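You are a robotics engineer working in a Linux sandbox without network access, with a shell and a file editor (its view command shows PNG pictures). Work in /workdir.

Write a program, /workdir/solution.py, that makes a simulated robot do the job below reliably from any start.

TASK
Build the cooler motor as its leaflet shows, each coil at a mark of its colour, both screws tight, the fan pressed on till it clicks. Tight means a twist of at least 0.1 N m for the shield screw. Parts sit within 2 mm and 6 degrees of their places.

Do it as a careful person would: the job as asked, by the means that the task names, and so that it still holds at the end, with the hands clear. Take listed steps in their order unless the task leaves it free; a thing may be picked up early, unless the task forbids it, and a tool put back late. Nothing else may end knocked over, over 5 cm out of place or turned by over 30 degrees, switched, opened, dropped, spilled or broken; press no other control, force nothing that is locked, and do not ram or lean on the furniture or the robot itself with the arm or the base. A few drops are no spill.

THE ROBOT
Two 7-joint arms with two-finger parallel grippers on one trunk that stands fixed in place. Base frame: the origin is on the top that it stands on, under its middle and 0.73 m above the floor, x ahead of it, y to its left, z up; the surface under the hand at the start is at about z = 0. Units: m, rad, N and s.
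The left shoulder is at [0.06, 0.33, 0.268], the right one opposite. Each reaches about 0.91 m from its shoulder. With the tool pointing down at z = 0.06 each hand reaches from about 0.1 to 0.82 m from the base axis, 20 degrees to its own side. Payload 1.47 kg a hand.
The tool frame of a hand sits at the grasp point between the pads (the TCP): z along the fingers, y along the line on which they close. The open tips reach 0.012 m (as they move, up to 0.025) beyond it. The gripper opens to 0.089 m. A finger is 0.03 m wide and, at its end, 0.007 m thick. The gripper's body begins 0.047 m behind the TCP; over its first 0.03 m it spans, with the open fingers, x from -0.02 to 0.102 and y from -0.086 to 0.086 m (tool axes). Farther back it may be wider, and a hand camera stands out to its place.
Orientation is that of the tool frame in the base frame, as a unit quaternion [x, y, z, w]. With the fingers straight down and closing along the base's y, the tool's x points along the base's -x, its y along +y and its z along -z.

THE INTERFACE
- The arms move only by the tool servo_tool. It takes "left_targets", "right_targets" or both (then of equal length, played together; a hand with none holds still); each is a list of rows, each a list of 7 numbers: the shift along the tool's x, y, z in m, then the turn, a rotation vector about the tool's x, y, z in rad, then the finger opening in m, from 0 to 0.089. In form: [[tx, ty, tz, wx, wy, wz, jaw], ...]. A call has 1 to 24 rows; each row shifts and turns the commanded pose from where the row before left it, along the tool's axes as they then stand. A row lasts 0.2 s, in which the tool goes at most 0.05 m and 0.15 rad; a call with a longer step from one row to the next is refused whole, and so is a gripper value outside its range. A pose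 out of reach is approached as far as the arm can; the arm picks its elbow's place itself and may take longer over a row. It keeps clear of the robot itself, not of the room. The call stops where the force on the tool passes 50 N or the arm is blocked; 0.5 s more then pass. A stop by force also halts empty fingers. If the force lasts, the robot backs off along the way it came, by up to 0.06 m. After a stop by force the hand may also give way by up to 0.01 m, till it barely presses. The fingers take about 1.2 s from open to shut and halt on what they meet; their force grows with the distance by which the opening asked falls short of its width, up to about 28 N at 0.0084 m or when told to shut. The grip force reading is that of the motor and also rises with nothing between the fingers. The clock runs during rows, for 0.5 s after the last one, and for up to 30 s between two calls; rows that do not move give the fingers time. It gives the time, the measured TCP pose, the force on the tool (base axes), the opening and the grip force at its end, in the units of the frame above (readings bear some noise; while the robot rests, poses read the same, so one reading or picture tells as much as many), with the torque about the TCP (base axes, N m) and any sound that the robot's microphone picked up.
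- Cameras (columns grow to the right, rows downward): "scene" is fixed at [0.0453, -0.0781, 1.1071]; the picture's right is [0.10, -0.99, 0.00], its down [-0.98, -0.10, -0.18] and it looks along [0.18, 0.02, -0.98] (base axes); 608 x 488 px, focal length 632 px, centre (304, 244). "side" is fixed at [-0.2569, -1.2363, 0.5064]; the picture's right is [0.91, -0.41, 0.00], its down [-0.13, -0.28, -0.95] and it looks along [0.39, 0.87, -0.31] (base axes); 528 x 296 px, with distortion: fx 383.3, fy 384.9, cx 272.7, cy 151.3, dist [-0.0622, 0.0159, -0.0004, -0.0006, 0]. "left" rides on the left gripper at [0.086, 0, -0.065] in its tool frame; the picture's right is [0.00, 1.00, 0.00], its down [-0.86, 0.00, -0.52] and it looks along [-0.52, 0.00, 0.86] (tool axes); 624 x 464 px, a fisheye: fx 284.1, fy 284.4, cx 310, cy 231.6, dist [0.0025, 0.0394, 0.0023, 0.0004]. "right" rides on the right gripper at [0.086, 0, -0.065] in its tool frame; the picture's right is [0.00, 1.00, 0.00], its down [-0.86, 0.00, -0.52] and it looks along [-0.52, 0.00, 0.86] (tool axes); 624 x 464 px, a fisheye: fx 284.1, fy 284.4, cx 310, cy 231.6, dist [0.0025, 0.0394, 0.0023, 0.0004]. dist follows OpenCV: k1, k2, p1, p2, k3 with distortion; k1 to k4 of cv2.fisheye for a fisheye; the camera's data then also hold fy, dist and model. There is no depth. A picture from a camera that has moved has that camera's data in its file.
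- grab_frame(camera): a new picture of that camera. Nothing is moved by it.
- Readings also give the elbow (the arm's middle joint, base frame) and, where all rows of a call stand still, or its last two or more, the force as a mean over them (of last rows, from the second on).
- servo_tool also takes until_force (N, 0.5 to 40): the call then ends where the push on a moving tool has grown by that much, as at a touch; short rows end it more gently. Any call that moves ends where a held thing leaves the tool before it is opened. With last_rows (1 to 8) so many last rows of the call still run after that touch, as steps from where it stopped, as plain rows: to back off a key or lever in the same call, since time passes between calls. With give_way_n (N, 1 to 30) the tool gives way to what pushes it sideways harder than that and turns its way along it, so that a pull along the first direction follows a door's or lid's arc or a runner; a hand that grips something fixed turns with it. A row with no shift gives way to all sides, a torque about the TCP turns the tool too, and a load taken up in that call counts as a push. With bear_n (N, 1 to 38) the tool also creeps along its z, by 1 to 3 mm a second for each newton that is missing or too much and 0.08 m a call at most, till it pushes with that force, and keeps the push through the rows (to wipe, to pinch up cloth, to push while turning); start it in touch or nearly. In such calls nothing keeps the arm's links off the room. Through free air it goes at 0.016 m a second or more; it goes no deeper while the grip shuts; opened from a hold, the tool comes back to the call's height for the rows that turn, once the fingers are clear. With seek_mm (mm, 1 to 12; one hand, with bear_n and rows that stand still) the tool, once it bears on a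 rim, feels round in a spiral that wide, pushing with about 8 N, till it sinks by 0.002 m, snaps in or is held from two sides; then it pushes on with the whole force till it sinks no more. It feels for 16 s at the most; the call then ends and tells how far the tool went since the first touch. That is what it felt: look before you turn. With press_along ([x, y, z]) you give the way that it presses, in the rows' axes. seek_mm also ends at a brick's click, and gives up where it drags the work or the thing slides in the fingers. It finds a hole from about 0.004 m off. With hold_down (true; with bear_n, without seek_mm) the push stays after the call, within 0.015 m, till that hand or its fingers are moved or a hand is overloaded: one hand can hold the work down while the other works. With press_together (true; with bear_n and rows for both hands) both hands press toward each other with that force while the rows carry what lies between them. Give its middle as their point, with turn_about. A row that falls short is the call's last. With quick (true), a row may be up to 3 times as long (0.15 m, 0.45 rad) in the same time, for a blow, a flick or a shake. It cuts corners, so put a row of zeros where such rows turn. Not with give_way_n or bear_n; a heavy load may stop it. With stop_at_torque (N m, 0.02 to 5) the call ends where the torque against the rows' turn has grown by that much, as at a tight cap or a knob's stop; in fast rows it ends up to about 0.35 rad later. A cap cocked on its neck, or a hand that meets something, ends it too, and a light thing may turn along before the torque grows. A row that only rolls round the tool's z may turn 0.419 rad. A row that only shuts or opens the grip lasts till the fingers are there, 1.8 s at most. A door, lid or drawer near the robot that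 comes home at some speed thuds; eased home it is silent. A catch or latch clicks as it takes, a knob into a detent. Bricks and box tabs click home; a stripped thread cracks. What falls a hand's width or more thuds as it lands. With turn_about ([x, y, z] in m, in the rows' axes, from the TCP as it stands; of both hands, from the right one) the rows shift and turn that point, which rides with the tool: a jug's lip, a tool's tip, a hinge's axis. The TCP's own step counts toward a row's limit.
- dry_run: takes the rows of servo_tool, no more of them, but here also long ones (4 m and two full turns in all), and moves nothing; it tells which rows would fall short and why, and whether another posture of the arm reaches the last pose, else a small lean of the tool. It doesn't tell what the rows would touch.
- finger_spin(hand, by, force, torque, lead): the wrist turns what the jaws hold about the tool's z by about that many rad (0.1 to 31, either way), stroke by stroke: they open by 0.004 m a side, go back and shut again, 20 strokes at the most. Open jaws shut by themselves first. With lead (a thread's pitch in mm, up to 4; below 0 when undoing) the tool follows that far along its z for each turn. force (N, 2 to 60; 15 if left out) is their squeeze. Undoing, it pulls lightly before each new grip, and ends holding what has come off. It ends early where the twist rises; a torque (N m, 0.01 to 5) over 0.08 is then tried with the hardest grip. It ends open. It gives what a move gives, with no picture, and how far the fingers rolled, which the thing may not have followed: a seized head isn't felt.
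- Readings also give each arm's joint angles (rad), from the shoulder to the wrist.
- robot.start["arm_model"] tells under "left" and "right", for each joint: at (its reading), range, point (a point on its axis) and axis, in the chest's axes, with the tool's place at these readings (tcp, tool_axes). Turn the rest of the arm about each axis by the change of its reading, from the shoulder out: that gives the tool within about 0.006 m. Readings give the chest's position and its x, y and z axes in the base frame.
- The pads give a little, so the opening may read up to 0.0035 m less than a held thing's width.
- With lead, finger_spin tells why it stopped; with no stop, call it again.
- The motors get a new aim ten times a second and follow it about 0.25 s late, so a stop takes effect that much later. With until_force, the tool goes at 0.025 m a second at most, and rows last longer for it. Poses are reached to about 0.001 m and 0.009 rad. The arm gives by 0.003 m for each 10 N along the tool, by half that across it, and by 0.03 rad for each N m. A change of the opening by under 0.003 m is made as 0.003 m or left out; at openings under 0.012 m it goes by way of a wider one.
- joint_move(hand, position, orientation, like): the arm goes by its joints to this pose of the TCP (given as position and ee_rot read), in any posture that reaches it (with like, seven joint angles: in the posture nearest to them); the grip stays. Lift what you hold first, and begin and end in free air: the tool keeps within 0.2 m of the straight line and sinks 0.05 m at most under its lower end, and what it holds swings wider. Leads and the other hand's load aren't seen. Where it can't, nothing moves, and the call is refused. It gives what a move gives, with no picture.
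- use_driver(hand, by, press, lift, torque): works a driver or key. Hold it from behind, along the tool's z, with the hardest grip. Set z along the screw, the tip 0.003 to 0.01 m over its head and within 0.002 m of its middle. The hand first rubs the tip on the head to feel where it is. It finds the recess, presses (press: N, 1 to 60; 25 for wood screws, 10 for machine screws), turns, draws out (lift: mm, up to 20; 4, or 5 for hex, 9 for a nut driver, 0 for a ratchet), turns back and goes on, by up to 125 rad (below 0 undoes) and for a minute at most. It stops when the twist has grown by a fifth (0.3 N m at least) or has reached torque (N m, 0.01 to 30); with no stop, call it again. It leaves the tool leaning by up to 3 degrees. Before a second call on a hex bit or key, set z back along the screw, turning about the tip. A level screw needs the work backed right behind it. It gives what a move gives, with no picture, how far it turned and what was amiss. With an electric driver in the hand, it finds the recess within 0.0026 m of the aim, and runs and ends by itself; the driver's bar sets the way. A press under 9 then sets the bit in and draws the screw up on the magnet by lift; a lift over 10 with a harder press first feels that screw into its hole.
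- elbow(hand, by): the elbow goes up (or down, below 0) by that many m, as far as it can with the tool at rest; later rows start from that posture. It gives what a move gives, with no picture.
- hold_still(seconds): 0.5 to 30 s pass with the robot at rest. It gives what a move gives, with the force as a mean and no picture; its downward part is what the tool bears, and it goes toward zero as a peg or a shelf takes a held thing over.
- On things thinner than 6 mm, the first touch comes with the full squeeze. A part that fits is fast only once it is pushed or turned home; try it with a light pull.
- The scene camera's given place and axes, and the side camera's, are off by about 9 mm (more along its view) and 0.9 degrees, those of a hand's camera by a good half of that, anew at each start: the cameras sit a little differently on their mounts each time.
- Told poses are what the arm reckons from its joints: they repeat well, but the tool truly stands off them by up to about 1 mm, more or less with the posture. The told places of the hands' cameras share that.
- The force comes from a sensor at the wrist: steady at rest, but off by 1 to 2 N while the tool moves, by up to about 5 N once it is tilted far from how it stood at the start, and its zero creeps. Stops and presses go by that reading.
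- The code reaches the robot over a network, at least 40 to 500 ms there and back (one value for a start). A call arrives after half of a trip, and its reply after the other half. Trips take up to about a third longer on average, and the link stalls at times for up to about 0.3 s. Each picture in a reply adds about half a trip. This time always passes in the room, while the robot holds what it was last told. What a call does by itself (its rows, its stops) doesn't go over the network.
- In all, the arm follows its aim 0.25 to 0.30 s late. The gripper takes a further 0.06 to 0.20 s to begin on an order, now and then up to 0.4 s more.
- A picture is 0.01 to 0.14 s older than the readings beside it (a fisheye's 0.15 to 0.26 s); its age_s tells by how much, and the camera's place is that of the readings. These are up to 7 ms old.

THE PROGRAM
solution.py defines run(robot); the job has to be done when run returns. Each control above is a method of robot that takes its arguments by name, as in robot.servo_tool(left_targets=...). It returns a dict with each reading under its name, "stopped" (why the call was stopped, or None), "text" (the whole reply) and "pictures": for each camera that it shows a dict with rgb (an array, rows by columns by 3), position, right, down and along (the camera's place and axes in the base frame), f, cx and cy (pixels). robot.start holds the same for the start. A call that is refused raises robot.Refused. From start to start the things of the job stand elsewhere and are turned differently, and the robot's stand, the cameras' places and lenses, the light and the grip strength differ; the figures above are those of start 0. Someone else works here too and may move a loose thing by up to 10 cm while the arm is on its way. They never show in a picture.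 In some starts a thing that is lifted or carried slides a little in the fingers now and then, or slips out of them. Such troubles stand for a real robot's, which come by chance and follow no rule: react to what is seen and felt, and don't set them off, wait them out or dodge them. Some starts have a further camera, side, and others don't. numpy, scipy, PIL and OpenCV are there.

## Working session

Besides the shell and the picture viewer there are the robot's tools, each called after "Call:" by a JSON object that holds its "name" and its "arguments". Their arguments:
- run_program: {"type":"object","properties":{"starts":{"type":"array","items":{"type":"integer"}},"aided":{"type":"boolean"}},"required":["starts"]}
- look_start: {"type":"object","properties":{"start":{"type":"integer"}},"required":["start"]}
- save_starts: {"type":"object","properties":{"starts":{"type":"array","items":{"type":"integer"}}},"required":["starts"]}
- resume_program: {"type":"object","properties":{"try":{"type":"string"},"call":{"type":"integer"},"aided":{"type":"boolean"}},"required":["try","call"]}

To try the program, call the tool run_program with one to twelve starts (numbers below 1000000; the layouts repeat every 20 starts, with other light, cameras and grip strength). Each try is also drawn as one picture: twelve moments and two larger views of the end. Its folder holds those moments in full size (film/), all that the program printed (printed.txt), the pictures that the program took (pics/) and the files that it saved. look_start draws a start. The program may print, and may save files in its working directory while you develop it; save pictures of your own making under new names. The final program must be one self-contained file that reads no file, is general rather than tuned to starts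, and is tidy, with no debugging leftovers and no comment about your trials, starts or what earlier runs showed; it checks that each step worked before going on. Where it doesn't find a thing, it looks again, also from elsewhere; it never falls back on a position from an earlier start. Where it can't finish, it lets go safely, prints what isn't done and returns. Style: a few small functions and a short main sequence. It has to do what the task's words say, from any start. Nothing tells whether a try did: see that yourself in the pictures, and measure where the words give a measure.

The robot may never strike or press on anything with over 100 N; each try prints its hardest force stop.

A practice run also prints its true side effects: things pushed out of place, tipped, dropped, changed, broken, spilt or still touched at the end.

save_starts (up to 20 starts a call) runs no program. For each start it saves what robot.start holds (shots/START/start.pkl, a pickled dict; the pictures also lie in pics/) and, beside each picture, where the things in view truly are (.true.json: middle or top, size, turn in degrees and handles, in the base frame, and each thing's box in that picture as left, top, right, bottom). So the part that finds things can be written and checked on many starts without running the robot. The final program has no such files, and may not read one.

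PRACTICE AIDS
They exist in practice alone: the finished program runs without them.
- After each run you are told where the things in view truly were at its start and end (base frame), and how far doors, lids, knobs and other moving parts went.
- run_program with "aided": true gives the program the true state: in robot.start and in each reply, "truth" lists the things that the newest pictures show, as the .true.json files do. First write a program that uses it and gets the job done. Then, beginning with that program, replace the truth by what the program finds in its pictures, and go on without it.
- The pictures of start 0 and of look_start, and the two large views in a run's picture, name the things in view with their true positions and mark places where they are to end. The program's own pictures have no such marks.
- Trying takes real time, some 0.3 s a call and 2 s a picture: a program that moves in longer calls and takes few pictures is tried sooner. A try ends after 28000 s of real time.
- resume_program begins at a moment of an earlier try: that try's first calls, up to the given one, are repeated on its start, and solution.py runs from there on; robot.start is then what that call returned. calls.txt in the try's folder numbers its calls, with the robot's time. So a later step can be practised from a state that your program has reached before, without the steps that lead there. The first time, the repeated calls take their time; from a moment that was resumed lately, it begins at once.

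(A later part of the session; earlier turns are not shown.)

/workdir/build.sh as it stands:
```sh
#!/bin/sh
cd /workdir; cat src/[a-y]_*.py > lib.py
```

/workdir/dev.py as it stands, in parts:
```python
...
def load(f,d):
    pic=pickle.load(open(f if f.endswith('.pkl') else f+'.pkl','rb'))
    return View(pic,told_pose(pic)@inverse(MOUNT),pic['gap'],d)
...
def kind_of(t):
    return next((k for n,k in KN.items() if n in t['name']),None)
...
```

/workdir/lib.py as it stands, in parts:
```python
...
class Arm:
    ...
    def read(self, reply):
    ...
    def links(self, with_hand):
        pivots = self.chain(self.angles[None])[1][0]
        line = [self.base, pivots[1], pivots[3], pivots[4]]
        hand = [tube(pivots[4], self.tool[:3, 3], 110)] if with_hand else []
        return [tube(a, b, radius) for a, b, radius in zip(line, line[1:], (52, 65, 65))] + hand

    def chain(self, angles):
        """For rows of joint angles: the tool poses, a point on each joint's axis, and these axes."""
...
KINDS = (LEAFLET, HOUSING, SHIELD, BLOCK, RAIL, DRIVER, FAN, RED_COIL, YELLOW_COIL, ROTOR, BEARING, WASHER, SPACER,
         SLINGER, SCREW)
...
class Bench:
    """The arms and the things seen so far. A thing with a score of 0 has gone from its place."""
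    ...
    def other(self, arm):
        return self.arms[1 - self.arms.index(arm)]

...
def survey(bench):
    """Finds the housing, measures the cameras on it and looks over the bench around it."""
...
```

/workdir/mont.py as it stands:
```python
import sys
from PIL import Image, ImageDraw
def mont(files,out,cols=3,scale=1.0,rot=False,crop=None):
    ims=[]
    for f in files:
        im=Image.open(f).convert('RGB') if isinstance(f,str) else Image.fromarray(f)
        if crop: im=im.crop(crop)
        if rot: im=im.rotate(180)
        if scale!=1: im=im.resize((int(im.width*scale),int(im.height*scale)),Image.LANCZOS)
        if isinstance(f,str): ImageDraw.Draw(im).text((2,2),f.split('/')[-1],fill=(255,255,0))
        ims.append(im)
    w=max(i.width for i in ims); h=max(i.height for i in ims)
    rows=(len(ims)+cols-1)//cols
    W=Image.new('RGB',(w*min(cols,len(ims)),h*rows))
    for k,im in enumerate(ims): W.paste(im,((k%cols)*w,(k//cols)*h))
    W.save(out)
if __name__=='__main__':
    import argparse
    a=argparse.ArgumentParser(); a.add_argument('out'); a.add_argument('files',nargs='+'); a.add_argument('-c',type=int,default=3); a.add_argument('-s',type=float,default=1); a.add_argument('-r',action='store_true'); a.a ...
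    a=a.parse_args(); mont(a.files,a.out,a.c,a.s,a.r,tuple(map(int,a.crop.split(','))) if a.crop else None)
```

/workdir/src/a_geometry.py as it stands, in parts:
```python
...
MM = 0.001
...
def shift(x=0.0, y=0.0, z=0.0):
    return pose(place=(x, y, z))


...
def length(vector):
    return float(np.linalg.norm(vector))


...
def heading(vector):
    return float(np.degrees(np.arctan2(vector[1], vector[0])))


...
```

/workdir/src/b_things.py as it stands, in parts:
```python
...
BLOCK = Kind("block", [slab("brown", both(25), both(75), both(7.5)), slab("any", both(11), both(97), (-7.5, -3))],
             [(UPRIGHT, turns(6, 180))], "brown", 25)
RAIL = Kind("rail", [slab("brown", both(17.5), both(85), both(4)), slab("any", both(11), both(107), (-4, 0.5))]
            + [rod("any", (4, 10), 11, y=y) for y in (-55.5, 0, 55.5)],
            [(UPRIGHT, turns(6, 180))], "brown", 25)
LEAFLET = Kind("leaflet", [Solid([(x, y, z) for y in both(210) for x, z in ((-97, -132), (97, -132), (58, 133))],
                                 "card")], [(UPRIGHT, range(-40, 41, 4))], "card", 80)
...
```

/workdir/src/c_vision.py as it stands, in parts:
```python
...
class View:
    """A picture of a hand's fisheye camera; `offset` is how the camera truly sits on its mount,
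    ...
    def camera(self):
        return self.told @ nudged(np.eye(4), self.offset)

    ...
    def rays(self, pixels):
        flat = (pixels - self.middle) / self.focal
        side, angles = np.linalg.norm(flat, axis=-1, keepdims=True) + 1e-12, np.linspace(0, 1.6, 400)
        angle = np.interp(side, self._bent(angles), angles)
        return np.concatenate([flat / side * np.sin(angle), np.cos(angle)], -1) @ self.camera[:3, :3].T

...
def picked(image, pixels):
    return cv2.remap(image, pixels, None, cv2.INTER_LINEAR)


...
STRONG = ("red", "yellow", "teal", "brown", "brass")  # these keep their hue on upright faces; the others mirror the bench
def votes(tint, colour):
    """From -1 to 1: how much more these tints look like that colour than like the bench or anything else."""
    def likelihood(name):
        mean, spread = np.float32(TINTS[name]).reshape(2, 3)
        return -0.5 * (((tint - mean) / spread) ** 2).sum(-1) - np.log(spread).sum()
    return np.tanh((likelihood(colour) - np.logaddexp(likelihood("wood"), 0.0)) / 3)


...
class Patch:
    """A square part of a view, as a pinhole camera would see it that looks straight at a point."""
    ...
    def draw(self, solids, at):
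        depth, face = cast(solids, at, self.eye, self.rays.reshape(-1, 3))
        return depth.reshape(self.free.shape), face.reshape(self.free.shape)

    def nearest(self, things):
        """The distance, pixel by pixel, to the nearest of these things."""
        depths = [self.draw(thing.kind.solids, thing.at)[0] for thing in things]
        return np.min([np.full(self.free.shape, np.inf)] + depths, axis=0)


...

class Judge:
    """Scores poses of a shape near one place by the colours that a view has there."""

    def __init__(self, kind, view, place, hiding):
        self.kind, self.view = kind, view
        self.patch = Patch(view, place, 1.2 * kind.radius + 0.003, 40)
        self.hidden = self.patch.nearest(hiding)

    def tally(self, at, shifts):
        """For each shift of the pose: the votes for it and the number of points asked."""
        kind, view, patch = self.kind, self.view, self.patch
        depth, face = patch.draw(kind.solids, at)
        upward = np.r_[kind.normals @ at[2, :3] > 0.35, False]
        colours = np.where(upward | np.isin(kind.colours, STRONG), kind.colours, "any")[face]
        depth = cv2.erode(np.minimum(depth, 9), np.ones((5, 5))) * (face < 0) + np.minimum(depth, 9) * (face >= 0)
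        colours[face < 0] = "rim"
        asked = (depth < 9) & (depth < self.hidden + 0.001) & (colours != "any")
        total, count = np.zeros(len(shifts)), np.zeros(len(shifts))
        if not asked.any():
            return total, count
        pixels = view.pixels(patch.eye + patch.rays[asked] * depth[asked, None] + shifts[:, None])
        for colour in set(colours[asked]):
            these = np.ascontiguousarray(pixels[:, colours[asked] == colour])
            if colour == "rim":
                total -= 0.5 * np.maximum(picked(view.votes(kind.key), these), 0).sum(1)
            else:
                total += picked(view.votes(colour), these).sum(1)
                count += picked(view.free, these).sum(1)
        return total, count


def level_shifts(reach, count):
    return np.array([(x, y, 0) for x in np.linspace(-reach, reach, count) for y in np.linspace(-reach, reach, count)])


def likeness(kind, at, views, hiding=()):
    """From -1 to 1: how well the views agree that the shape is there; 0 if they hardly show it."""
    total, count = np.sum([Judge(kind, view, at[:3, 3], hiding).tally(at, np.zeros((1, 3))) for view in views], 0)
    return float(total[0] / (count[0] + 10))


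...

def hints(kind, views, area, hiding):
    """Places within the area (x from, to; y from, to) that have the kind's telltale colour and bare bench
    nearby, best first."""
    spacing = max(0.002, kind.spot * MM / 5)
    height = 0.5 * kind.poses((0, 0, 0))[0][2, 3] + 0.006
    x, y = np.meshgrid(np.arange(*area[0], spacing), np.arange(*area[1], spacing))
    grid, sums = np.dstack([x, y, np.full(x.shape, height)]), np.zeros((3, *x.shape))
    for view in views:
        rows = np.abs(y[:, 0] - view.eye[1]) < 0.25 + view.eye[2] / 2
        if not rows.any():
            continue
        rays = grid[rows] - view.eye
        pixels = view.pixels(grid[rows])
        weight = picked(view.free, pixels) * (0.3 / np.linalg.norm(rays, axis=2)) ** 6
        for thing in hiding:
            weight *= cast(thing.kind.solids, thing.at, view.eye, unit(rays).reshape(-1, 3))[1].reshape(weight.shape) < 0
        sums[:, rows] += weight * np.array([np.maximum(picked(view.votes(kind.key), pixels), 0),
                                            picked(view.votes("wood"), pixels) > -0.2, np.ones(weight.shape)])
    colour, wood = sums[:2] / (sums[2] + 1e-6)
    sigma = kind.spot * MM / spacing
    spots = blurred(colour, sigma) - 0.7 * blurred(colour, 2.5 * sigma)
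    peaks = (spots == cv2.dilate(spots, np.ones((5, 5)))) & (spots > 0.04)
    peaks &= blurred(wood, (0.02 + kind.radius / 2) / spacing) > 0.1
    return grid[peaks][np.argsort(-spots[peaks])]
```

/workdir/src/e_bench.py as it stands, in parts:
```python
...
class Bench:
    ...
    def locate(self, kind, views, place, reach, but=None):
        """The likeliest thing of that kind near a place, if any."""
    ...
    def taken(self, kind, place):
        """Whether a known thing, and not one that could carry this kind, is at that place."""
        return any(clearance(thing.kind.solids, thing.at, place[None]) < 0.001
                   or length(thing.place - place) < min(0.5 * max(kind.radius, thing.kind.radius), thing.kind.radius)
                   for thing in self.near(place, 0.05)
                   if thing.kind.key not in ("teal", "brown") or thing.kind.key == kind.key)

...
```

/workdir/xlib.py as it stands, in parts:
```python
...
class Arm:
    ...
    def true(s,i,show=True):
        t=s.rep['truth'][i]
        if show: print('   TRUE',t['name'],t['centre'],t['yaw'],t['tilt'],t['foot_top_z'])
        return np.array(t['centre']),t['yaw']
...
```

Call:
{"name": "run_program", "arguments": {"starts": [2,13,3,16], "aided": true}}

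```text
start 2: the program ran to its end; ended at 112 s after 44 calls; force stops 0; side effects: none; picture: runs/020_start2/film.png
truly, at the start (base frame, m): blued spring washer middle [0.24, -0.172, 0.015], turned -90.0 degrees; sealed motor bearing middle [0.24, -0.227, 0.018], turned -90.0 degrees; red pole coil middle [0.095, 0.012, 0.02], turned -175.0 degrees; yellow pole coil middle [0.315, 0.139, 0.02], turned 35.0 degrees; red pole coil middle [0.201, 0.061, 0.02], turned 92.0 degrees; yellow pole coil middle [0.251, 0.21, 0.02], turned 17.0 degrees; red pole coil middle [0.135, 0.133, 0.02], turned 54.0 degrees; yellow pole coil middle [0.255, 0.146, 0.02], turned -119.0 degrees; red pole coil middle [0.204, 0.364, 0.02], turned -127.0 degrees; yellow pole coil middle [0.393, 0.289, 0.02], turned -18.0 degrees; cage rotor middle [0.168, -0.107, 0.042], turned -63.0 degrees; brass rotor spacer middle [0.227, 0.01, 0.005], turned 99.0 degrees; sealed motor bearing middle [0.24, -0.283, 0.018], turned -90.0 degrees; upper motor shield middle [0.435, 0.175, 0.013], turned -10.0 degrees; black water slinger middle [0.466, -0.048, 0.003], turned -112.0 degrees; shield screw middle [0.498, -0.203, 0.004], turned 91.0 degrees
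truly, at the end (base frame, m): blued spring washer middle [0.24, -0.172, 0.015], turned -90.0 degrees; sealed motor bearing middle [0.24, -0.227, 0.018], turned -90.0 degrees; red pole coil middle [0.095, 0.012, 0.02], turned -175.0 degrees; yellow pole coil middle [0.315, 0.139, 0.02], turned 35.0 degrees; red pole coil middle [0.201, 0.061, 0.02], turned 92.0 degrees; yellow pole coil middle [0.251, 0.21, 0.02], turned 17.0 degrees; red pole coil middle [0.135, 0.133, 0.02], turned 54.0 degrees; yellow pole coil middle [0.255, 0.146, 0.02], turned -119.0 degrees; red pole coil middle [0.204, 0.364, 0.02], turned -127.0 degrees; yellow pole coil middle [0.393, 0.289, 0.02], turned -18.0 degrees; cage rotor middle [0.168, -0.107, 0.042], turned -63.0 degrees; brass rotor spacer middle [0.227, 0.01, 0.005], turned 99.0 degrees; sealed motor bearing middle [0.24, -0.283, 0.018], turned -90.0 degrees; upper motor shield middle [0.435, 0.175, 0.013], turned -10.0 degrees; black water slinger middle [0.466, -0.048, 0.003], turned -112.0 degrees; shield screw middle [0.498, -0.203, 0.004], turned 91.0 degrees
    leaflet 3 [(0.629, 0.013, 0.65)]
    housing 4 [(0.435, 0.179, 0.14), (0.354, 0.008, 0.77)]
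    calibrated left [-0.0012 -0.0012  0.0074 -0.0022  0.0061 -0.0028  0.0009  0.0014 -0.0051] 0.24 [0.31 0.32 0.26 0.27 0.27 0.33]
    calibrated right [-0.0034 -0.0013 -0.0042 -0.003   0.0014 -0.0001 -0.0015  0.0004  0.0062] 0.2 [0.27 0.14 0.37 0.17 0.23 0.36]
    leaflet 1 [(0.748, -0.039, 0.33)]
    shield 4 [(0.435, 0.175, 0.85)]
    block 2 [(0.444, -0.229, 0.79)]
    rail 1 [(0.239, -0.235, 0.42)]
    driver 26 [(0.317, -0.263, 0.62)]
    fan 13 [(0.569, -0.062, 0.43), (0.533, 0.377, 0.77)]
    red coil 5 [(0.203, 0.363, 0.56), (0.238, -0.236, -0.01)]
    yellow coil 7 [(0.254, 0.146, 0.62), (0.251, 0.21, 0.52), (0.315, 0.139, 0.57), (0.392, 0.288, 0.47)]
    rotor 30 [(0.554, 0.038, 0.62)]
    bearing 41 [(0.24, -0.227, 0.68), (0.241, -0.283, 0.65)]
    washer 12 [(0.514, -0.6, 0.35), (0.199, -0.602, 0.18)]
    spacer 23 [(0.228, -0.264, 0.34), (0.43, -0.293, 0.35), (0.427, -0.256, 0.29), (0.423, -0.16, 0.34), (0.247, -0.267, 0.26), (0.238, -0.209, 0.26)]
    slinger 23 [(0.464, -0.047, 0.7)]
    screw 88 [(0.514, 0.399, 0.41), (0.41, -0.591, 0.36), (0.51, 0.379, 0.46), (0.36, -0.591, 0.22), (0.091, -0.592, 0.43), (0.458, -0.591, 0.34), (0.237, -0.599, 0.2)]
cpu 95.65830465 [('left', array([-0.0012, -0.0012,  0.0074, -0.0022,  0.0061, -0.0028])), ('right', array([-0.0034, -0.0013, -0.0042, -0.003 ,  0.0014, -0.0001]))]
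housing [0.3538 0.0102 0.0213] 0 1.0 0.77
leaflet [ 0.7484 -0.0394  0.132 ] 40 1.0 0.33
shield [0.4352 0.1752 0.0124] 79 1.0 0.85
block [ 0.4439 -0.2293  0.0075] 0 1.0 0.79
rail [ 0.2395 -0.2348  0.0036] 0 1.0 0.42
driver [ 0.3171 -0.2627  0.0125] -80 -0.06 0.62
fan [0.5332 0.3766 0.0098] 1 1.0 0.77
yellow coil [0.3152 0.1386 0.0199] 36 1.0 0.57
yellow coil [0.2509 0.2096 0.0198] 19 1.0 0.52
yellow coil [0.3916 0.2884 0.02  ] -20 1.0 0.47
rotor [0.5544 0.0384 0.0405] -70 0.88 0.62
bearing [ 0.2397 -0.2269  0.0182] 12 1.0 0.68
bearing [ 0.2408 -0.2835  0.018 ] 4 1.0 0.65
washer [ 0.5139 -0.5998  0.001 ] 5 1.0 0.35
spacer [ 0.4297 -0.2931  0.0195] 3 1.0 0.35
slinger [ 0.4645 -0.0466  0.0031] 10 1.0 0.7
screw [ 0.0913 -0.5922  0.0048] -177 0.16 0.43
screw [ 0.4101 -0.5912  0.0048] 178 0.16 0.36

start 13: the program ran to its end; ended at 103 s after 44 calls; force stops 0; side effects: none; picture: runs/020_start13/film.png
truly, at the start (base frame, m): blued spring washer middle [0.24, -0.472, 0.015], turned -90.0 degrees; sealed motor bearing middle [0.24, -0.527, 0.018], turned -90.0 degrees; red pole coil middle [0.17, -0.189, 0.02], turned 124.0 degrees; yellow pole coil middle [0.313, -0.15, 0.02], turned -6.0 degrees; red pole coil middle [0.245, -0.195, 0.02], turned 0.0 degrees; yellow pole coil middle [0.316, -0.105, 0.02], turned -1.0 degrees; red pole coil middle [0.354, 0.019, 0.02], turned -2.0 degrees; yellow pole coil middle [0.256, -0.089, 0.02], turned 37.0 degrees; red pole coil middle [0.063, -0.105, 0.02], turned -104.0 degrees; yellow pole coil middle [0.207, 0.081, 0.02], turned 175.0 degrees; cage rotor middle [0.153, -0.587, 0.042], turned 118.0 degrees; brass rotor spacer middle [0.211, -0.092, 0.005], turned -95.0 degrees; sealed motor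 bearing middle [0.24, -0.583, 0.018], turned -90.0 degrees; upper motor shield middle [0.435, -0.125, 0.013], turned -10.0 degrees; black water slinger middle [0.259, -0.336, 0.003], turned 55.0 degrees; shield screw middle [0.296, -0.396, 0.004], turned 50.0 degrees
truly, at the end (base frame, m): blued spring washer middle [0.24, -0.472, 0.015], turned -90.0 degrees; sealed motor bearing middle [0.24, -0.527, 0.018], turned -90.0 degrees; red pole coil middle [0.17, -0.189, 0.02], turned 124.0 degrees; yellow pole coil middle [0.313, -0.15, 0.02], turned -6.0 degrees; red pole coil middle [0.245, -0.195, 0.02], turned 0.0 degrees; yellow pole coil middle [0.316, -0.105, 0.02], turned -1.0 degrees; red pole coil middle [0.354, 0.019, 0.02], turned -2.0 degrees; yellow pole coil middle [0.256, -0.089, 0.02], turned 37.0 degrees; red pole coil middle [0.063, -0.105, 0.02], turned -104.0 degrees; yellow pole coil middle [0.207, 0.081, 0.02], turned 175.0 degrees; cage rotor middle [0.153, -0.587, 0.042], turned 118.0 degrees; brass rotor spacer middle [0.211, -0.092, 0.005], turned -95.0 degrees; sealed motor bearing middle [0.24, -0.583, 0.018], turned -90.0 degrees; upper motor shield middle [0.435, -0.125, 0.013], turned -10.0 degrees; black water slinger middle [0.259, -0.336, 0.003], turned 55.0 degrees; shield screw middle [0.296, -0.396, 0.004], turned 50.0 degrees
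    leaflet 1 [(0.63, -0.291, 0.68)]
    housing 2 [(0.447, -0.119, 0.09), (0.36, -0.288, 0.44)]
    calibrated left [-0.0019  0.0015 -0.0034  0.0018  0.0074 -0.0086 -0.0045 -0.0027 -0.0648] 0.38 [0.62 0.38 0.6  0.47 0.36 0.39]
    calibrated right [ 0.0043 -0.0012  0.003   0.0143  0.003  -0.0043 -0.     -0.0008 -0.0049] 0.16 [0.34 0.08 0.39 0.17 0.23 0.27]
    leaflet 0 []
    leaflet 3 [(0.652, -0.369, 0.34)]
    shield 3 [(0.435, -0.126, 0.89)]
    block 2 [(0.445, -0.531, 0.84)]
    rail 1 [(0.239, -0.535, 0.28)]
    driver 22 [(0.307, -0.561, 0.52)]
    fan 12 [(0.462, 0.077, 0.81)]
    red coil 8 [(0.245, -0.197, 0.64), (0.355, 0.017, 0.39)]
    yellow coil 6 [(0.312, -0.152, 0.64), (0.315, -0.106, 0.51)]
    rotor 30 [(0.152, -0.58, 0.6)]
    bearing 27 [(0.299, -0.635, 0.08), (0.24, -0.529, 0.41), (0.311, -0.264, 0.54)]
    washer 11 [(0.241, -0.473, 0.46)]
    spacer 21 [(0.256, -0.456, 0.36), (0.431, -0.594, 0.36), (0.426, -0.459, 0.34), (0.24, -0.455, 0.49), (0.432, -0.544, 0.51)]
    slinger 22 [(0.26, -0.337, 0.72)]
    screw 82 [(0.483, 0.092, 0.43), (0.244, -0.43, 0.47), (0.46, 0.109, 0.39), (0.26, -0.336, 0.3), (0.445, -0.441, 0.22), (0.435, 0.084, 0.47), (0.483, 0.061, 0.44)]
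cpu 92.361493435 [('left', array([-0.0019,  0.0015, -0.0034,  0.0018,  0.0074, -0.0086])), ('right', array([ 0.0043, -0.0012,  0.003 ,  0.0143,  0.003 , -0.0043]))]
housing [ 0.3555 -0.2914  0.0211] 0 1.0 0.44
leaflet [ 0.6518 -0.3694  0.132 ] 11 1.0 0.34
shield [ 0.4348 -0.1263  0.0126] 80 1.0 0.89
block [ 0.4453 -0.5308  0.0076] 0 1.0 0.84
rail [ 0.2388 -0.5345  0.0031] 0 1.0 0.28
driver [ 0.3067 -0.5607  0.0126] -85 -0.06 0.52
fan [0.4618 0.0767 0.0093] 34 1.0 0.81
red coil [ 0.2446 -0.1972  0.0199] -1 1.0 0.64
red coil [0.3554 0.0174 0.0197] -1 1.0 0.39
yellow coil [ 0.3119 -0.152   0.0198] -6 1.0 0.64
yellow coil [ 0.315  -0.1058  0.02  ] -1 1.0 0.51
rotor [ 0.1525 -0.5798  0.0406] 93 0.88 0.6
bearing [ 0.3111 -0.2644  0.0231] 158 -0.0 0.54
bearing [ 0.24   -0.5294  0.018 ] -27 1.0 0.41
washer [ 0.2412 -0.4733  0.015 ] -1 1.0 0.46
spacer [ 0.4318 -0.5444  0.0231] 47 0.0 0.51
slinger [ 0.2605 -0.337   0.0032] 19 1.0 0.72
screw [ 0.2443 -0.4299  0.0084] 1 0.16 0.47

start 3: the program ran to its end; ended at 103 s after 54 calls; force stops 0; side effects: none; picture: runs/020_start3/film.png
truly, at the start (base frame, m): blued spring washer middle [0.19, -0.122, 0.015], turned -90.0 degrees; sealed motor bearing middle [0.19, -0.177, 0.018], turned -90.0 degrees; red pole coil middle [0.088, 0.084, 0.02], turned -121.0 degrees; yellow pole coil middle [0.216, 0.12, 0.02], turned 21.0 degrees; red pole coil middle [0.137, 0.233, 0.02], turned 73.0 degrees; yellow pole coil middle [0.241, 0.186, 0.02], turned 11.0 degrees; red pole coil middle [0.234, 0.249, 0.02], turned 37.0 degrees; yellow pole coil middle [0.337, 0.377, 0.02], turned -42.0 degrees; red pole coil middle [0.159, 0.482, 0.02], turned 109.0 degrees; yellow pole coil middle [0.338, 0.48,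 0.02], turned -16.0 degrees; cage rotor middle [0.185, 0.028, 0.042], turned -71.0 degrees; brass rotor spacer middle [0.095, -0.035, 0.005], turned -166.0 degrees; sealed motor bearing middle [0.19, -0.233, 0.018], turned -90.0 degrees; upper motor shield middle [0.356, 0.228, 0.013], turned 93.0 degrees; black water slinger middle [0.093, -0.103, 0.003], turned 15.0 degrees; shield screw middle [0.352, -0.121, 0.004], turned -46.0 degrees
truly, at the end (base frame, m): blued spring washer middle [0.19, -0.122, 0.015], turned -90.0 degrees; sealed motor bearing middle [0.19, -0.177, 0.018], turned -90.0 degrees; red pole coil middle [0.088, 0.084, 0.02], turned -121.0 degrees; yellow pole coil middle [0.216, 0.12, 0.02], turned 21.0 degrees; red pole coil middle [0.137, 0.233, 0.02], turned 73.0 degrees; yellow pole coil middle [0.241, 0.186, 0.02], turned 11.0 degrees; red pole coil middle [0.234, 0.249, 0.02], turned 37.0 degrees; yellow pole coil middle [0.337, 0.377, 0.02], turned -42.0 degrees; red pole coil middle [0.159, 0.482, 0.02], turned 109.0 degrees; yellow pole coil middle [0.338, 0.48, 0.02], turned -16.0 degrees; cage rotor middle [0.185, 0.028, 0.042], turned -71.0 degrees; brass rotor spacer middle [0.095, -0.035, 0.005], turned -166.0 degrees; sealed motor bearing middle [0.19, -0.233, 0.018], turned -90.0 degrees; upper motor shield middle [0.356, 0.228, 0.013], turned 93.0 degrees; black water slinger middle [0.093, -0.103, 0.003], turned 15.0 degrees; shield screw middle [0.352, -0.121, 0.004], turned -46.0 degrees
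    leaflet 3 [(0.829, -0.092, 0.51)]
    housing 8 [(0.303, 0.061, 0.77)]
    calibrated left [-0.004   0.0007  0.005   0.0018  0.0068 -0.0071  0.0018 -0.0019  0.0083] 0.21 [0.29 0.33 0.31 0.16 0.26 0.18]
    calibrated right [-0.005   0.0008  0.001  -0.0057  0.0082 -0.0006 -0.0002  0.0002 -0.0107] 0.19 [0.28 0.2  0.11 0.17 0.31 0.52]
    leaflet 1 [(0.559, 0.046, 0.6)]
    shield 1 [(0.354, 0.228, 0.88)]
    block 1 [(0.395, -0.18, 0.82)]
    rail 0 []
    driver 16 [(0.285, -0.225, 0.62)]
    fan 9 [(0.477, 0.38, 0.7)]
    red coil 6 [(0.159, 0.482, 0.39), (0.233, 0.247, 0.56), (0.189, -0.229, 0.09)]
    yellow coil 6 [(0.24, 0.184, 0.61), (0.338, 0.479, 0.46), (0.337, 0.378, 0.35)]
    rotor 20 [(0.226, -0.545, 0.3), (0.156, -0.544, 0.24), (0.418, -0.564, 0.52)]
    bearing 22 [(0.188, -0.24, 0.29), (0.404, -0.277, -0.11)]
    washer 6 []
    spacer 16 [(0.381, -0.241, 0.33), (0.382, -0.218, 0.34), (0.414, -0.243, 0.17), (0.373, -0.108, 0.23), (0.203, -0.222, 0.36), (0.414, -0.203, 0.17)]
    slinger 12 [(0.344, 0.034, -0.57), (0.351, 0.091, 0.38), (0.35, -0.119, -0.14), (0.399, -0.276, -0.6)]
    screw 82 [(0.392, -0.085, 0.22), (0.478, 0.412, 0.45), (0.451, 0.395, 0.42), (0.453, 0.364, 0.41), (0.396, -0.268, -0.01), (0.504, 0.395, 0.41)]
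cpu 92.593923244 [('left', array([-0.004 ,  0.0007,  0.005 ,  0.0018,  0.0068, -0.0071])), ('right', array([-0.005 ,  0.0008,  0.001 , -0.0057,  0.0082, -0.0006]))]
housing [0.3049 0.0596 0.0219] 0 1.0 0.77
leaflet [0.5585 0.0458 0.1323] 6 1.0 0.6
shield [0.3545 0.2276 0.0125] 3 1.0 0.88
block [ 0.3953 -0.1801  0.0079] 0 1.0 0.82
driver [ 0.285  -0.2246  0.0127] -86 -0.06 0.62
fan [0.4768 0.3805 0.0103] 28 1.0 0.7
red coil [0.2325 0.2472 0.0201] 39 1.0 0.56
red coil [0.159  0.482  0.0199] 110 1.0 0.39
yellow coil [0.2397 0.1843 0.0204] 12 1.0 0.61
yellow coil [0.3377 0.4793 0.0198] -25 1.0 0.46
yellow coil [0.3374 0.3778 0.0197] -49 1.0 0.35
rotor [ 0.4184 -0.5639  0.0405] -100 0.88 0.52
bearing [ 0.1877 -0.2398  0.013 ] -176 -0.0 0.29
spacer [ 0.2034 -0.222   0.008 ] -71 0.0 0.36
slinger [0.3506 0.0906 0.0239] 173 -0.0 0.38

start 16: the program ran to its end; ended at 127 s after 56 calls; force stops 0; side effects: none; picture: runs/020_start16/film.png
truly, at the start (base frame, m): blued spring washer middle [0.24, -0.272, 0.015], turned -90.0 degrees; sealed motor bearing middle [0.24, -0.327, 0.018], turned -90.0 degrees; red pole coil middle [0.171, -0.034, 0.02], turned -93.0 degrees; yellow pole coil middle [0.185, -0.083, 0.02], turned -164.0 degrees; red pole coil middle [0.284, 0.032, 0.02], turned 22.0 degrees; yellow pole coil middle [0.314, 0.114, 0.02], turned -29.0 degrees; red pole coil middle [0.206, 0.102, 0.02], turned -5.0 degrees; yellow pole coil middle [0.208, 0.159, 0.02], turned 6.0 degrees; red pole coil middle [0.183, 0.327, 0.02], turned 11.0 degrees; yellow pole coil middle [0.163, 0.258, 0.02], turned 157.0 degrees; cage rotor middle [0.352, -0.398, 0.022], turned -91.0 degrees; brass rotor spacer middle [0.187, 0.017, 0.005],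 turned -112.0 degrees; sealed motor bearing middle [0.24, -0.383, 0.018], turned -90.0 degrees; upper motor shield middle [0.433, 0.08, 0.013], turned -11.0 degrees; black water slinger middle [0.229, -0.019, 0.003], turned -7.0 degrees; shield screw middle [0.319, -0.244, 0.004], turned -1.0 degrees
truly, at the end (base frame, m): blued spring washer middle [0.24, -0.272, 0.015], turned -90.0 degrees; sealed motor bearing middle [0.24, -0.327, 0.018], turned -90.0 degrees; red pole coil middle [0.171, -0.034, 0.02], turned -93.0 degrees; yellow pole coil middle [0.185, -0.083, 0.02], turned -164.0 degrees; red pole coil middle [0.284, 0.032, 0.02], turned 22.0 degrees; yellow pole coil middle [0.314, 0.114, 0.02], turned -29.0 degrees; red pole coil middle [0.206, 0.102, 0.02], turned -5.0 degrees; yellow pole coil middle [0.208, 0.159, 0.02], turned 6.0 degrees; red pole coil middle [0.183, 0.327, 0.02], turned 11.0 degrees; yellow pole coil middle [0.163, 0.258, 0.02], turned 157.0 degrees; cage rotor middle [0.352, -0.398, 0.022], turned -91.0 degrees; brass rotor spacer middle [0.187, 0.017, 0.005], turned -112.0 degrees; sealed motor bearing middle [0.24, -0.383, 0.018], turned -90.0 degrees; upper motor shield middle [0.433, 0.08, 0.013], turned -11.0 degrees; black water slinger middle [0.229, -0.019, 0.003], turned -7.0 degrees; shield screw middle [0.319, -0.244, 0.004], turned -1.0 degrees
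    leaflet 3 [(0.631, -0.093, 0.59)]
    housing 2 [(0.433, 0.079, 0.15), (0.355, -0.091, 0.65)]
    calibrated left [ 0.     -0.0032 -0.0015 -0.0088  0.0071 -0.0077 -0.0002  0.0006  0.0115] 0.21 [0.34 0.15 0.33 0.23 0.29 0.25]
    calibrated right [-0.0026  0.0022 -0.0051  0.0063  0.0078 -0.0106 -0.0007  0.0001  0.0015] 0.29 [0.28 0.34 0.36 0.26 0.35 0.25]
    leaflet 2 [(0.633, 0.007, 0.46)]
    shield 2 [(0.432, 0.08, 0.89)]
    block 2 [(0.444, -0.33, 0.83)]
    rail 1 [(0.239, -0.335, 0.43)]
    driver 20 [(0.332, -0.424, 0.54)]
    fan 13 [(0.565, -0.271, 0.32), (0.33, 0.267, 0.83)]
    red coil 4 []
    yellow coil 5 [(0.313, 0.113, 0.65)]
    rotor 32 [(0.047, -0.719, 0.44), (0.084, -0.712, 0.6)]
    bearing 38 [(0.239, -0.33, 0.49), (0.239, -0.383, 0.67), (0.306, -0.098, -0.06), (0.184, -0.697, 0.78)]
    washer 15 [(0.24, -0.273, 0.72)]
    spacer 21 [(0.426, -0.385, 0.33), (0.43, -0.362, 0.49), (0.239, -0.254, 0.27), (0.248, -0.251, 0.26), (0.228, -0.365, 0.12), (0.239, -0.309, 0.37)]
    slinger 24 [(0.382, -0.051, 0.03), (0.237, -0.23, -0.05), (0.338, -0.049, -0.75)]
    screw 80 [(0.195, -0.7, 0.48), (0.24, -0.237, 0.37), (0.139, -0.69, 0.49), (0.175, -0.7, 0.5), (0.016, -0.7, 0.2), (0.001, -0.699, 0.22)]
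cpu 90.36267877 [('left', array([ 0.    , -0.0032, -0.0015, -0.0088,  0.0071, -0.0077])), ('right', array([-0.0026,  0.0022, -0.0051,  0.0063,  0.0078, -0.0106]))]
housing [ 0.3539 -0.0907  0.0209] -180 1.0 0.65
leaflet [0.6331 0.007  0.1323] -1 1.0 0.46
shield [0.4317 0.0796 0.0129] 79 1.0 0.89
block [ 0.4445 -0.3301  0.0077] 0 1.0 0.83
rail [ 0.2392 -0.3351  0.0038] 179 1.0 0.43
driver [ 0.3323 -0.4244  0.0123] -84 -0.06 0.54
fan [0.3302 0.2666 0.0096] 25 1.0 0.83
yellow coil [0.313  0.1128 0.02  ] -29 1.0 0.65
rotor [ 0.0836 -0.7122  0.0405] -91 0.88 0.6
bearing [ 0.1839 -0.6974  0.013 ] 13 0.0 0.78
bearing [ 0.2387 -0.3834  0.018 ] -16 1.0 0.67
washer [ 0.24   -0.2725  0.0149] 13 1.0 0.72
spacer [ 0.4301 -0.3616  0.0232] -169 -0.0 0.49
screw [ 0.1752 -0.7001  0.0048] -82 0.16 0.5
screw [ 0.139  -0.6904  0.0048] -180 0.16 0.49
```

```bash
cd /workdir; cat >> dev.py <<'E'
class Fake:
    def __init__(s,n): s.start=pickle.load(open(f'/workdir/shots/{n%40}/start.pkl','rb'))
def survey_of(d):
    n=int(d.split('start')[1]); B=Bench(Fake(n)); data,off,things=pickle.load(open(f'runs/{d}/survey.pkl','rb')); vs=[]
    for side,pic,tool,q,q2,gap in data:
        A=B.arms[side=='right']; O=B.other(A); A.angles,O.angles=q,q2; O.tool=O.chain(q2[None])[0][0]
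        vs.append(View(pic,tool,gap,off[side],A.links(False)+O.links(True))); vs[-1].side=side
    return B,vs,things
def masked(v):
    im=v.rgb.astype(np.uint8).copy(); im[v.free==0]=im[v.free==0]//2+np.array([0,0,90],np.uint8); return im
E
cat > t17.py <<'E'
from dev import *
import sys
B,vs,th=survey_of(sys.argv[1])
for v in vs[14:]: print(v.side,v.eye,v.camera[:3,2],v.wood)
mont([masked(v) for v in vs[14:]],'v/a.jpg',4,0.65)
E
OMP_NUM_THREADS=1 python3 t17.py 020_start2
```

```text
right [ 0.0969 -0.4495  0.3102] [ 0.1595 -0.0011 -0.9872] [163.001 142.001 112.001]
right [ 0.5313 -0.4692  0.3096] [-0.1385  0.0825 -0.9869] [174.001 150.001 116.001]
right [ 0.5278 -0.127   0.31  ] [-0.1418 -0.087  -0.9861] [163.001 140.001 107.001]
right [ 0.1772 -0.1982  0.3101] [-0.085   0.1345 -0.9873] [181.001 157.001 120.001]
right [0.1452 0.1857 0.3099] [-0.0003 -0.165  -0.9863] [173.001 150.001 115.001]
right [0.5068 0.1805 0.3105] [-0.076  -0.1453 -0.9865] [186.001 161.001 124.001]
left [0.5347 0.4247 0.2985] [-0.1609 -0.0083 -0.9869] [186.001 156.001 118.001]
left [0.0993 0.4232 0.2985] [ 0.1629  0.0001 -0.9866] [187.001 159.001 122.001]
```

View /workdir/v/a.jpg

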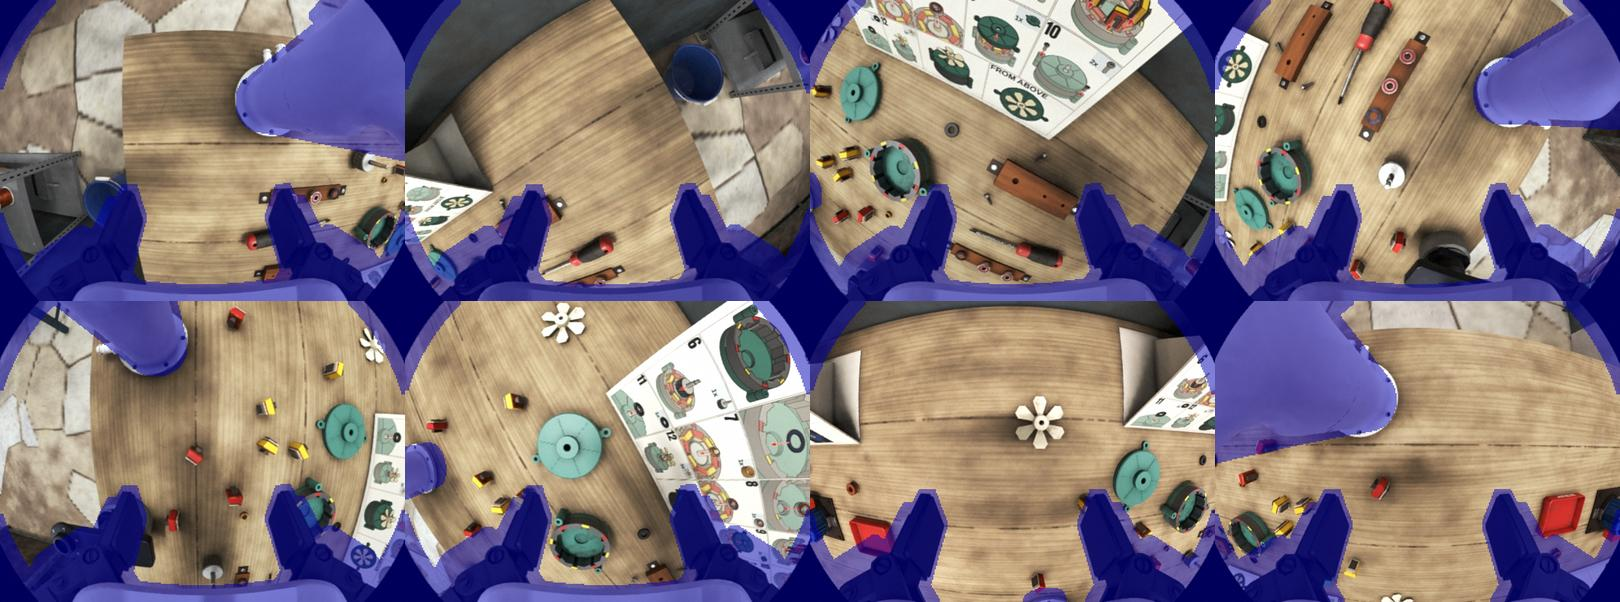

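```bash
cd /workdir; cat >> dev.py <<'E'
import json,glob
def all_truth(n):
    out=[]
    for m in (n%20,n%20+20):
      for f in glob.glob(f'/workdir/shots/{m}/pics/*.true.json'):
        t=json.load(open(f)); t=t if isinstance(t,list) else t['things']
        for x in t:
            if kind_of(x) and not any(o['name']==x['name'] and length(np.subtract(o['centre'],x['centre']))<.006 for o in out): out.append(x)
    return out
E
python3 - <<'E'
from dev import *
rel={}
for n in range(20):
    T=all_truth(n); W=np.array([t for t in T if 'washer' in t['name']][0]['centre']); H=W+[.115,.182,0]
    miss=[k.name for k in KINDS if k not in (BLOCK,RAIL) and sum(kind_of(t) is k for t in T)<k.count]
    print(n,len(T),miss,[(np.round(np.array(t['centre'])-H,3)[:2].tolist(),t['yaw']) for t in T if 'leaflet' in t['name']])
    for t in T: rel.setdefault(kind_of(t).name,[]).append([t['centre'][0],*(np.array(t['centre'])-H)[:2]])
for k,v in rel.items(): print(k,np.min(v,0),np.max(v,0))
E
```

```text
0 16 ['leaflet', 'housing', 'driver', 'fan', 'screw'] []
1 16 ['leaflet', 'housing', 'driver', 'fan', 'screw'] []
2 16 ['leaflet', 'housing', 'driver', 'fan', 'screw'] []
3 16 ['leaflet', 'housing', 'driver', 'fan', 'screw'] []
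4 16 ['leaflet', 'housing', 'driver', 'fan', 'screw'] []
5 16 ['leaflet', 'housing', 'driver', 'fan', 'screw'] []
6 16 ['leaflet', 'housing', 'driver', 'fan', 'screw'] []
7 16 ['leaflet', 'housing', 'driver', 'fan', 'screw'] []
8 16 ['leaflet', 'housing', 'driver', 'fan', 'screw'] []
9 16 ['leaflet', 'housing', 'driver', 'fan', 'screw'] []
10 16 ['leaflet', 'housing', 'driver', 'fan', 'screw'] []
11 16 ['leaflet', 'housing', 'driver', 'fan', 'screw'] []
12 16 ['leaflet', 'housing', 'driver', 'fan', 'screw'] []
13 16 ['leaflet', 'housing', 'driver', 'fan', 'screw'] []
14 16 ['leaflet', 'housing', 'driver', 'fan', 'screw'] []
15 16 ['leaflet', 'housing', 'driver', 'fan', 'screw'] []
16 16 ['leaflet', 'housing', 'driver', 'fan', 'screw'] []
17 16 ['leaflet', 'housing', 'driver', 'fan', 'screw'] []
18 16 ['leaflet', 'housing', 'driver', 'fan', 'screw'] []
19 16 ['leaflet', 'housing', 'driver', 'fan', 'screw'] []
washer [ 0.19  -0.115 -0.182] [ 0.24  -0.115 -0.182]
bearing [ 0.19  -0.116 -0.293] [ 0.24  -0.115 -0.237]
red coil [ 0.001 -0.304 -0.009] [ 0.354 -0.001  0.441]
yellow coil [ 0.129 -0.226  0.007] [0.444 0.089 0.42 ]
rotor [ 0.057 -0.249 -0.408] [0.527 0.172 0.052]
spacer [ 0.083 -0.244 -0.425] [0.49  0.135 0.198]
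shield [ 0.173 -0.182 -0.037] [0.435 0.08  0.179]
slinger [ 0.093 -0.261 -0.371] [0.575 0.22  0.071]
screw [ 0.283 -0.072 -0.397] [ 0.587  0.232 -0.08 ]
```

```bash
cd /workdir; python3 - <<'E'
f='src/c_vision.py'
s=open(f).read(); i=s.index('class Judge:'); j=s.index('def hints(')
s=s[:i]+'''class Judge:
    """Scores poses of a shape near one place by the colours that a view has there: the shape's own colours on
    it, and round it the bare bench, or at least not more of the shape's colour."""

    def __init__(self, kind, view, place, hiding):
        self.kind, self.view = kind, view
        self.patch = Patch(view, place, 1.25 * kind.radius + 0.005, 44)
        self.hidden = self.patch.nearest(hiding)

    def tally(self, at, shifts):
        """For each shift of the pose: the votes on the shape, their number, those round it, and their number."""
        kind, view, patch = self.kind, self.view, self.patch
        depth, face = patch.draw(kind.solids, at)
        upward = np.r_[kind.normals @ at[2, :3] > 0.35, False]
        colours = np.where(upward | np.isin(kind.colours, STRONG), kind.colours, "any")[face]
        depth = np.minimum(depth, 9)
        blur = 2 * int(min(1.5 * patch.blur, 3)) + 1
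        rim = cv2.erode(depth, np.ones((blur, blur))) == 9
        depth = np.where(face < 0, cv2.erode(depth, np.ones((blur + 4, blur + 4))), depth)
        colours[face < 0] = "any"
        colours[rim] = np.where(np.isinf(self.hidden) & (kind is not LEAFLET), "wood", "rim")[rim]
        asked = (depth < 9) & (depth < self.hidden + 0.001) & (colours != "any")
        sums = np.zeros((4, len(shifts)))
        if asked.any():
            pixels = view.pixels(patch.eye + patch.rays[asked] * depth[asked, None] + shifts[:, None])
            for colour in set(colours[asked]):
                these, row = np.ascontiguousarray(pixels[:, colours[asked] == colour]), 2 * (colour in ("wood", "rim"))
                sums[row + 1] += picked(view.free, these).sum(1)
                if colour != "rim":
                    sums[row] += picked(view.votes(colour), these).sum(1) * (0.4 if row else 1)
                if row:
                    sums[row] -= 0.6 * np.maximum(picked(view.votes(kind.key), these), 0).sum(1)
        return sums


def level_shifts(reach, count):
    return np.array([(x, y, 0) for x in np.linspace(-reach, reach, count) for y in np.linspace(-reach, reach, count)])


def likeness(kind, at, views, hiding=()):
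    """Up to 1: how well the views agree that the shape is there; 0 if they hardly show it."""
    sums = sum(Judge(kind, view, at[:3, 3], hiding).tally(at, np.zeros((1, 3))) for view in views)[:, 0]
    return float(sums[0] / (sums[1] + 10) + sums[2] / (sums[3] + 10))


def best_poses(kind, poses, views, reach, hiding=(), keep=1):
    """Of these poses, each moved level by up to `reach`, those that the views vote most for."""
    def ranked(candidates, shifts):
        judges = [Judge(kind, view, candidates[0][:3, 3], hiding) for view in views]
        totals = [sum(judge.tally(at, shifts) for judge in judges)[::2].sum(0) for at in candidates]
        return [(total.max(), shift(*shifts[total.argmax()]) @ at) for total, at in zip(totals, candidates)]

    step = min(0.2 * kind.radius, 0.8 * kind.spot * MM)
    rough = sorted(ranked(poses, level_shifts(reach, 2 * int(reach / step) + 3)), key=lambda pair: -pair[0])
    fine = [ranked([at], level_shifts(step, 7))[0] for _, at in rough[:8]]
    return [at for _, at in sorted(fine, key=lambda pair: -pair[0])[:keep]]


'''+s[j:]
open(f,'w').write(s)
f='src/e_bench.py'
s=open(f).read()
s=s.replace("min(0.5 * max(kind.radius, thing.kind.radius), thing.kind.radius)","0.8 * min(kind.radius, thing.kind.radius)")
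open(f,'w').write(s)
E
./build.sh; cat > t18.py <<'E'
from dev import *
import sys
ims=[]
for d in sys.argv[1:]:
    B,vs,th=survey_of(d); H=th[0][1][:3,3]
    for V in (vs[:2],vs[2:14],vs[14:]):
        area=((-0.02,0.85),(H[1]-.6,H[1]+.56)); hs=hints(LEAFLET,V,area,B.stands); print(d,H,hs[:3,:2].tolist())
        for h in hs[:3]:
            t=B.locate(LEAFLET,V,h,.13)
            if t: print('   ',t.place-H,heading(t.at[:3,0]),t.score)
    v=vs[16]; ims.append((127+127*v.votes('card')).astype(np.uint8))
mont(ims,'v/a.jpg',4,0.6)
E
OMP_NUM_THREADS=1 python3 t18.py 020_start2 020_start3 020_start13 020_start16
```

```text
020_start2 [0.3538 0.0102 0.0213] [[0.748, 0.09820320802728921], [0.3, -0.5897967919727114], [0.844, -0.39779679197271123]]
    [0.2754 0.0013 0.1108] 0.40142321913872786 0.5950657168716549
    [-0.0099 -0.7876  0.1107] -20.73529294758204 0.12120006955656734
    [ 0.6129 -0.2276  0.1107] -7.3775851094909495 0.06266527735703481
020_start2 [0.3538 0.0102 0.0213] [[0.636, -0.09379679197271096], [-0.02, 0.13020320802728924]]
    [ 0.2772 -0.1023  0.1107] 0.3222171325571785 0.3701799471376006
020_start2 [0.3538 0.0102 0.0213] [[0.7, -0.0297967919727109], [-0.02, -0.5897967919727114], [0.38, -0.5897967919727114]]
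    [0.2752 0.0017 0.1107] 0.3736136575936917 0.5866687213594265
    [ 0.1271 -0.7844  0.1107] -2.0552657678693413 0.2950875383611783
020_start3 [0.3049 0.0596 0.0219] [[0.636, -0.028375065975155933], [0.3, -0.5403750659751564], [0.6839999999999999, 0.6116249340248446]]
    [ 0.2533 -0.0171  0.1099] 6.228850599146447 0.5224357912229776
    [0.5569 0.3638 0.1101] 28.877487341039494 0.3840444557655427
020_start3 [0.3049 0.0596 0.0219] [[0.588, -0.04437506597515595], [-0.02, 0.1316249340248442], [0.14, 0.38762493402484444]]
    [ 0.2636 -0.1047  0.1103] 6.311779741722706 0.4202239861052139
020_start3 [0.3049 0.0596 0.0219] [[0.604, -0.028375065975155933], [0.252, -0.5403750659751564], [-0.02, 0.2276249340248443]]
    [ 0.2513 -0.0198  0.1101] 6.506549278257113 0.5302277849977278
020_start13 [ 0.3555 -0.2914  0.0211] [[0.636, -0.31539496344910956], [-0.02, -0.8913949634491101], [0.844, 0.004605036550890729]]
    [ 0.2791 -0.0002  0.1111] -2.050014513220766 0.6207286375478075
    [-0.4866 -0.7061  0.1109] -18.714301136248274 0.5723386412142308
    [0.3394 0.1049 0.1109] -38.85565011743626 0.25154551208744014
020_start13 [ 0.3555 -0.2914  0.0211] [[0.652, -0.18739496344910944], [-0.02, -0.21939496344910947]]
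    [ 0.2762 -0.0035  0.1109] 0.3476717704606379 0.522669241946241
020_start13 [ 0.3555 -0.2914  0.0211] [[0.652, -0.2673949634491095], [0.844, -0.6513949634491099], [-0.02, -0.8913949634491101]]
    [ 0.2762 -0.0009  0.1111] 3.9971521600201965 0.4938902015526135
020_start16 [ 0.3539 -0.0907  0.0209] [[0.588, -0.1946907070881697], [0.844, -0.49869070708817], [0.268, -0.6906907070881702]]
    [0.2757 0.0008 0.1112] 0.14937666709964817 0.5014391572050282
    [ 0.5309 -0.4519  0.1111] -21.832038556682107 0.40307602780205865
    [-0.0708 -0.7804  0.1111] -24.047476922818248 0.4540679432959792
020_start16 [ 0.3539 -0.0907  0.0209] [[0.62, -0.1946907070881697], [-0.02, -0.09869070708816963]]
    [0.2758 0.0055 0.1111] 0.3970189066151024 0.48855765167408904
020_start16 [ 0.3539 -0.0907  0.0209] [[0.652, -0.09869070708816963], [-0.02, -0.6906907070881702], [0.844, -0.46669070708816995]]
    [0.2737 0.0024 0.1111] 0.12585946666452807 0.6015773997824563
    [-0.2601 -0.7611  0.111 ] -1.9871344316490012 0.15241542439931044
    [ 0.5315 -0.292   0.1111] -13.526863408237233 0.3421972027641149
```

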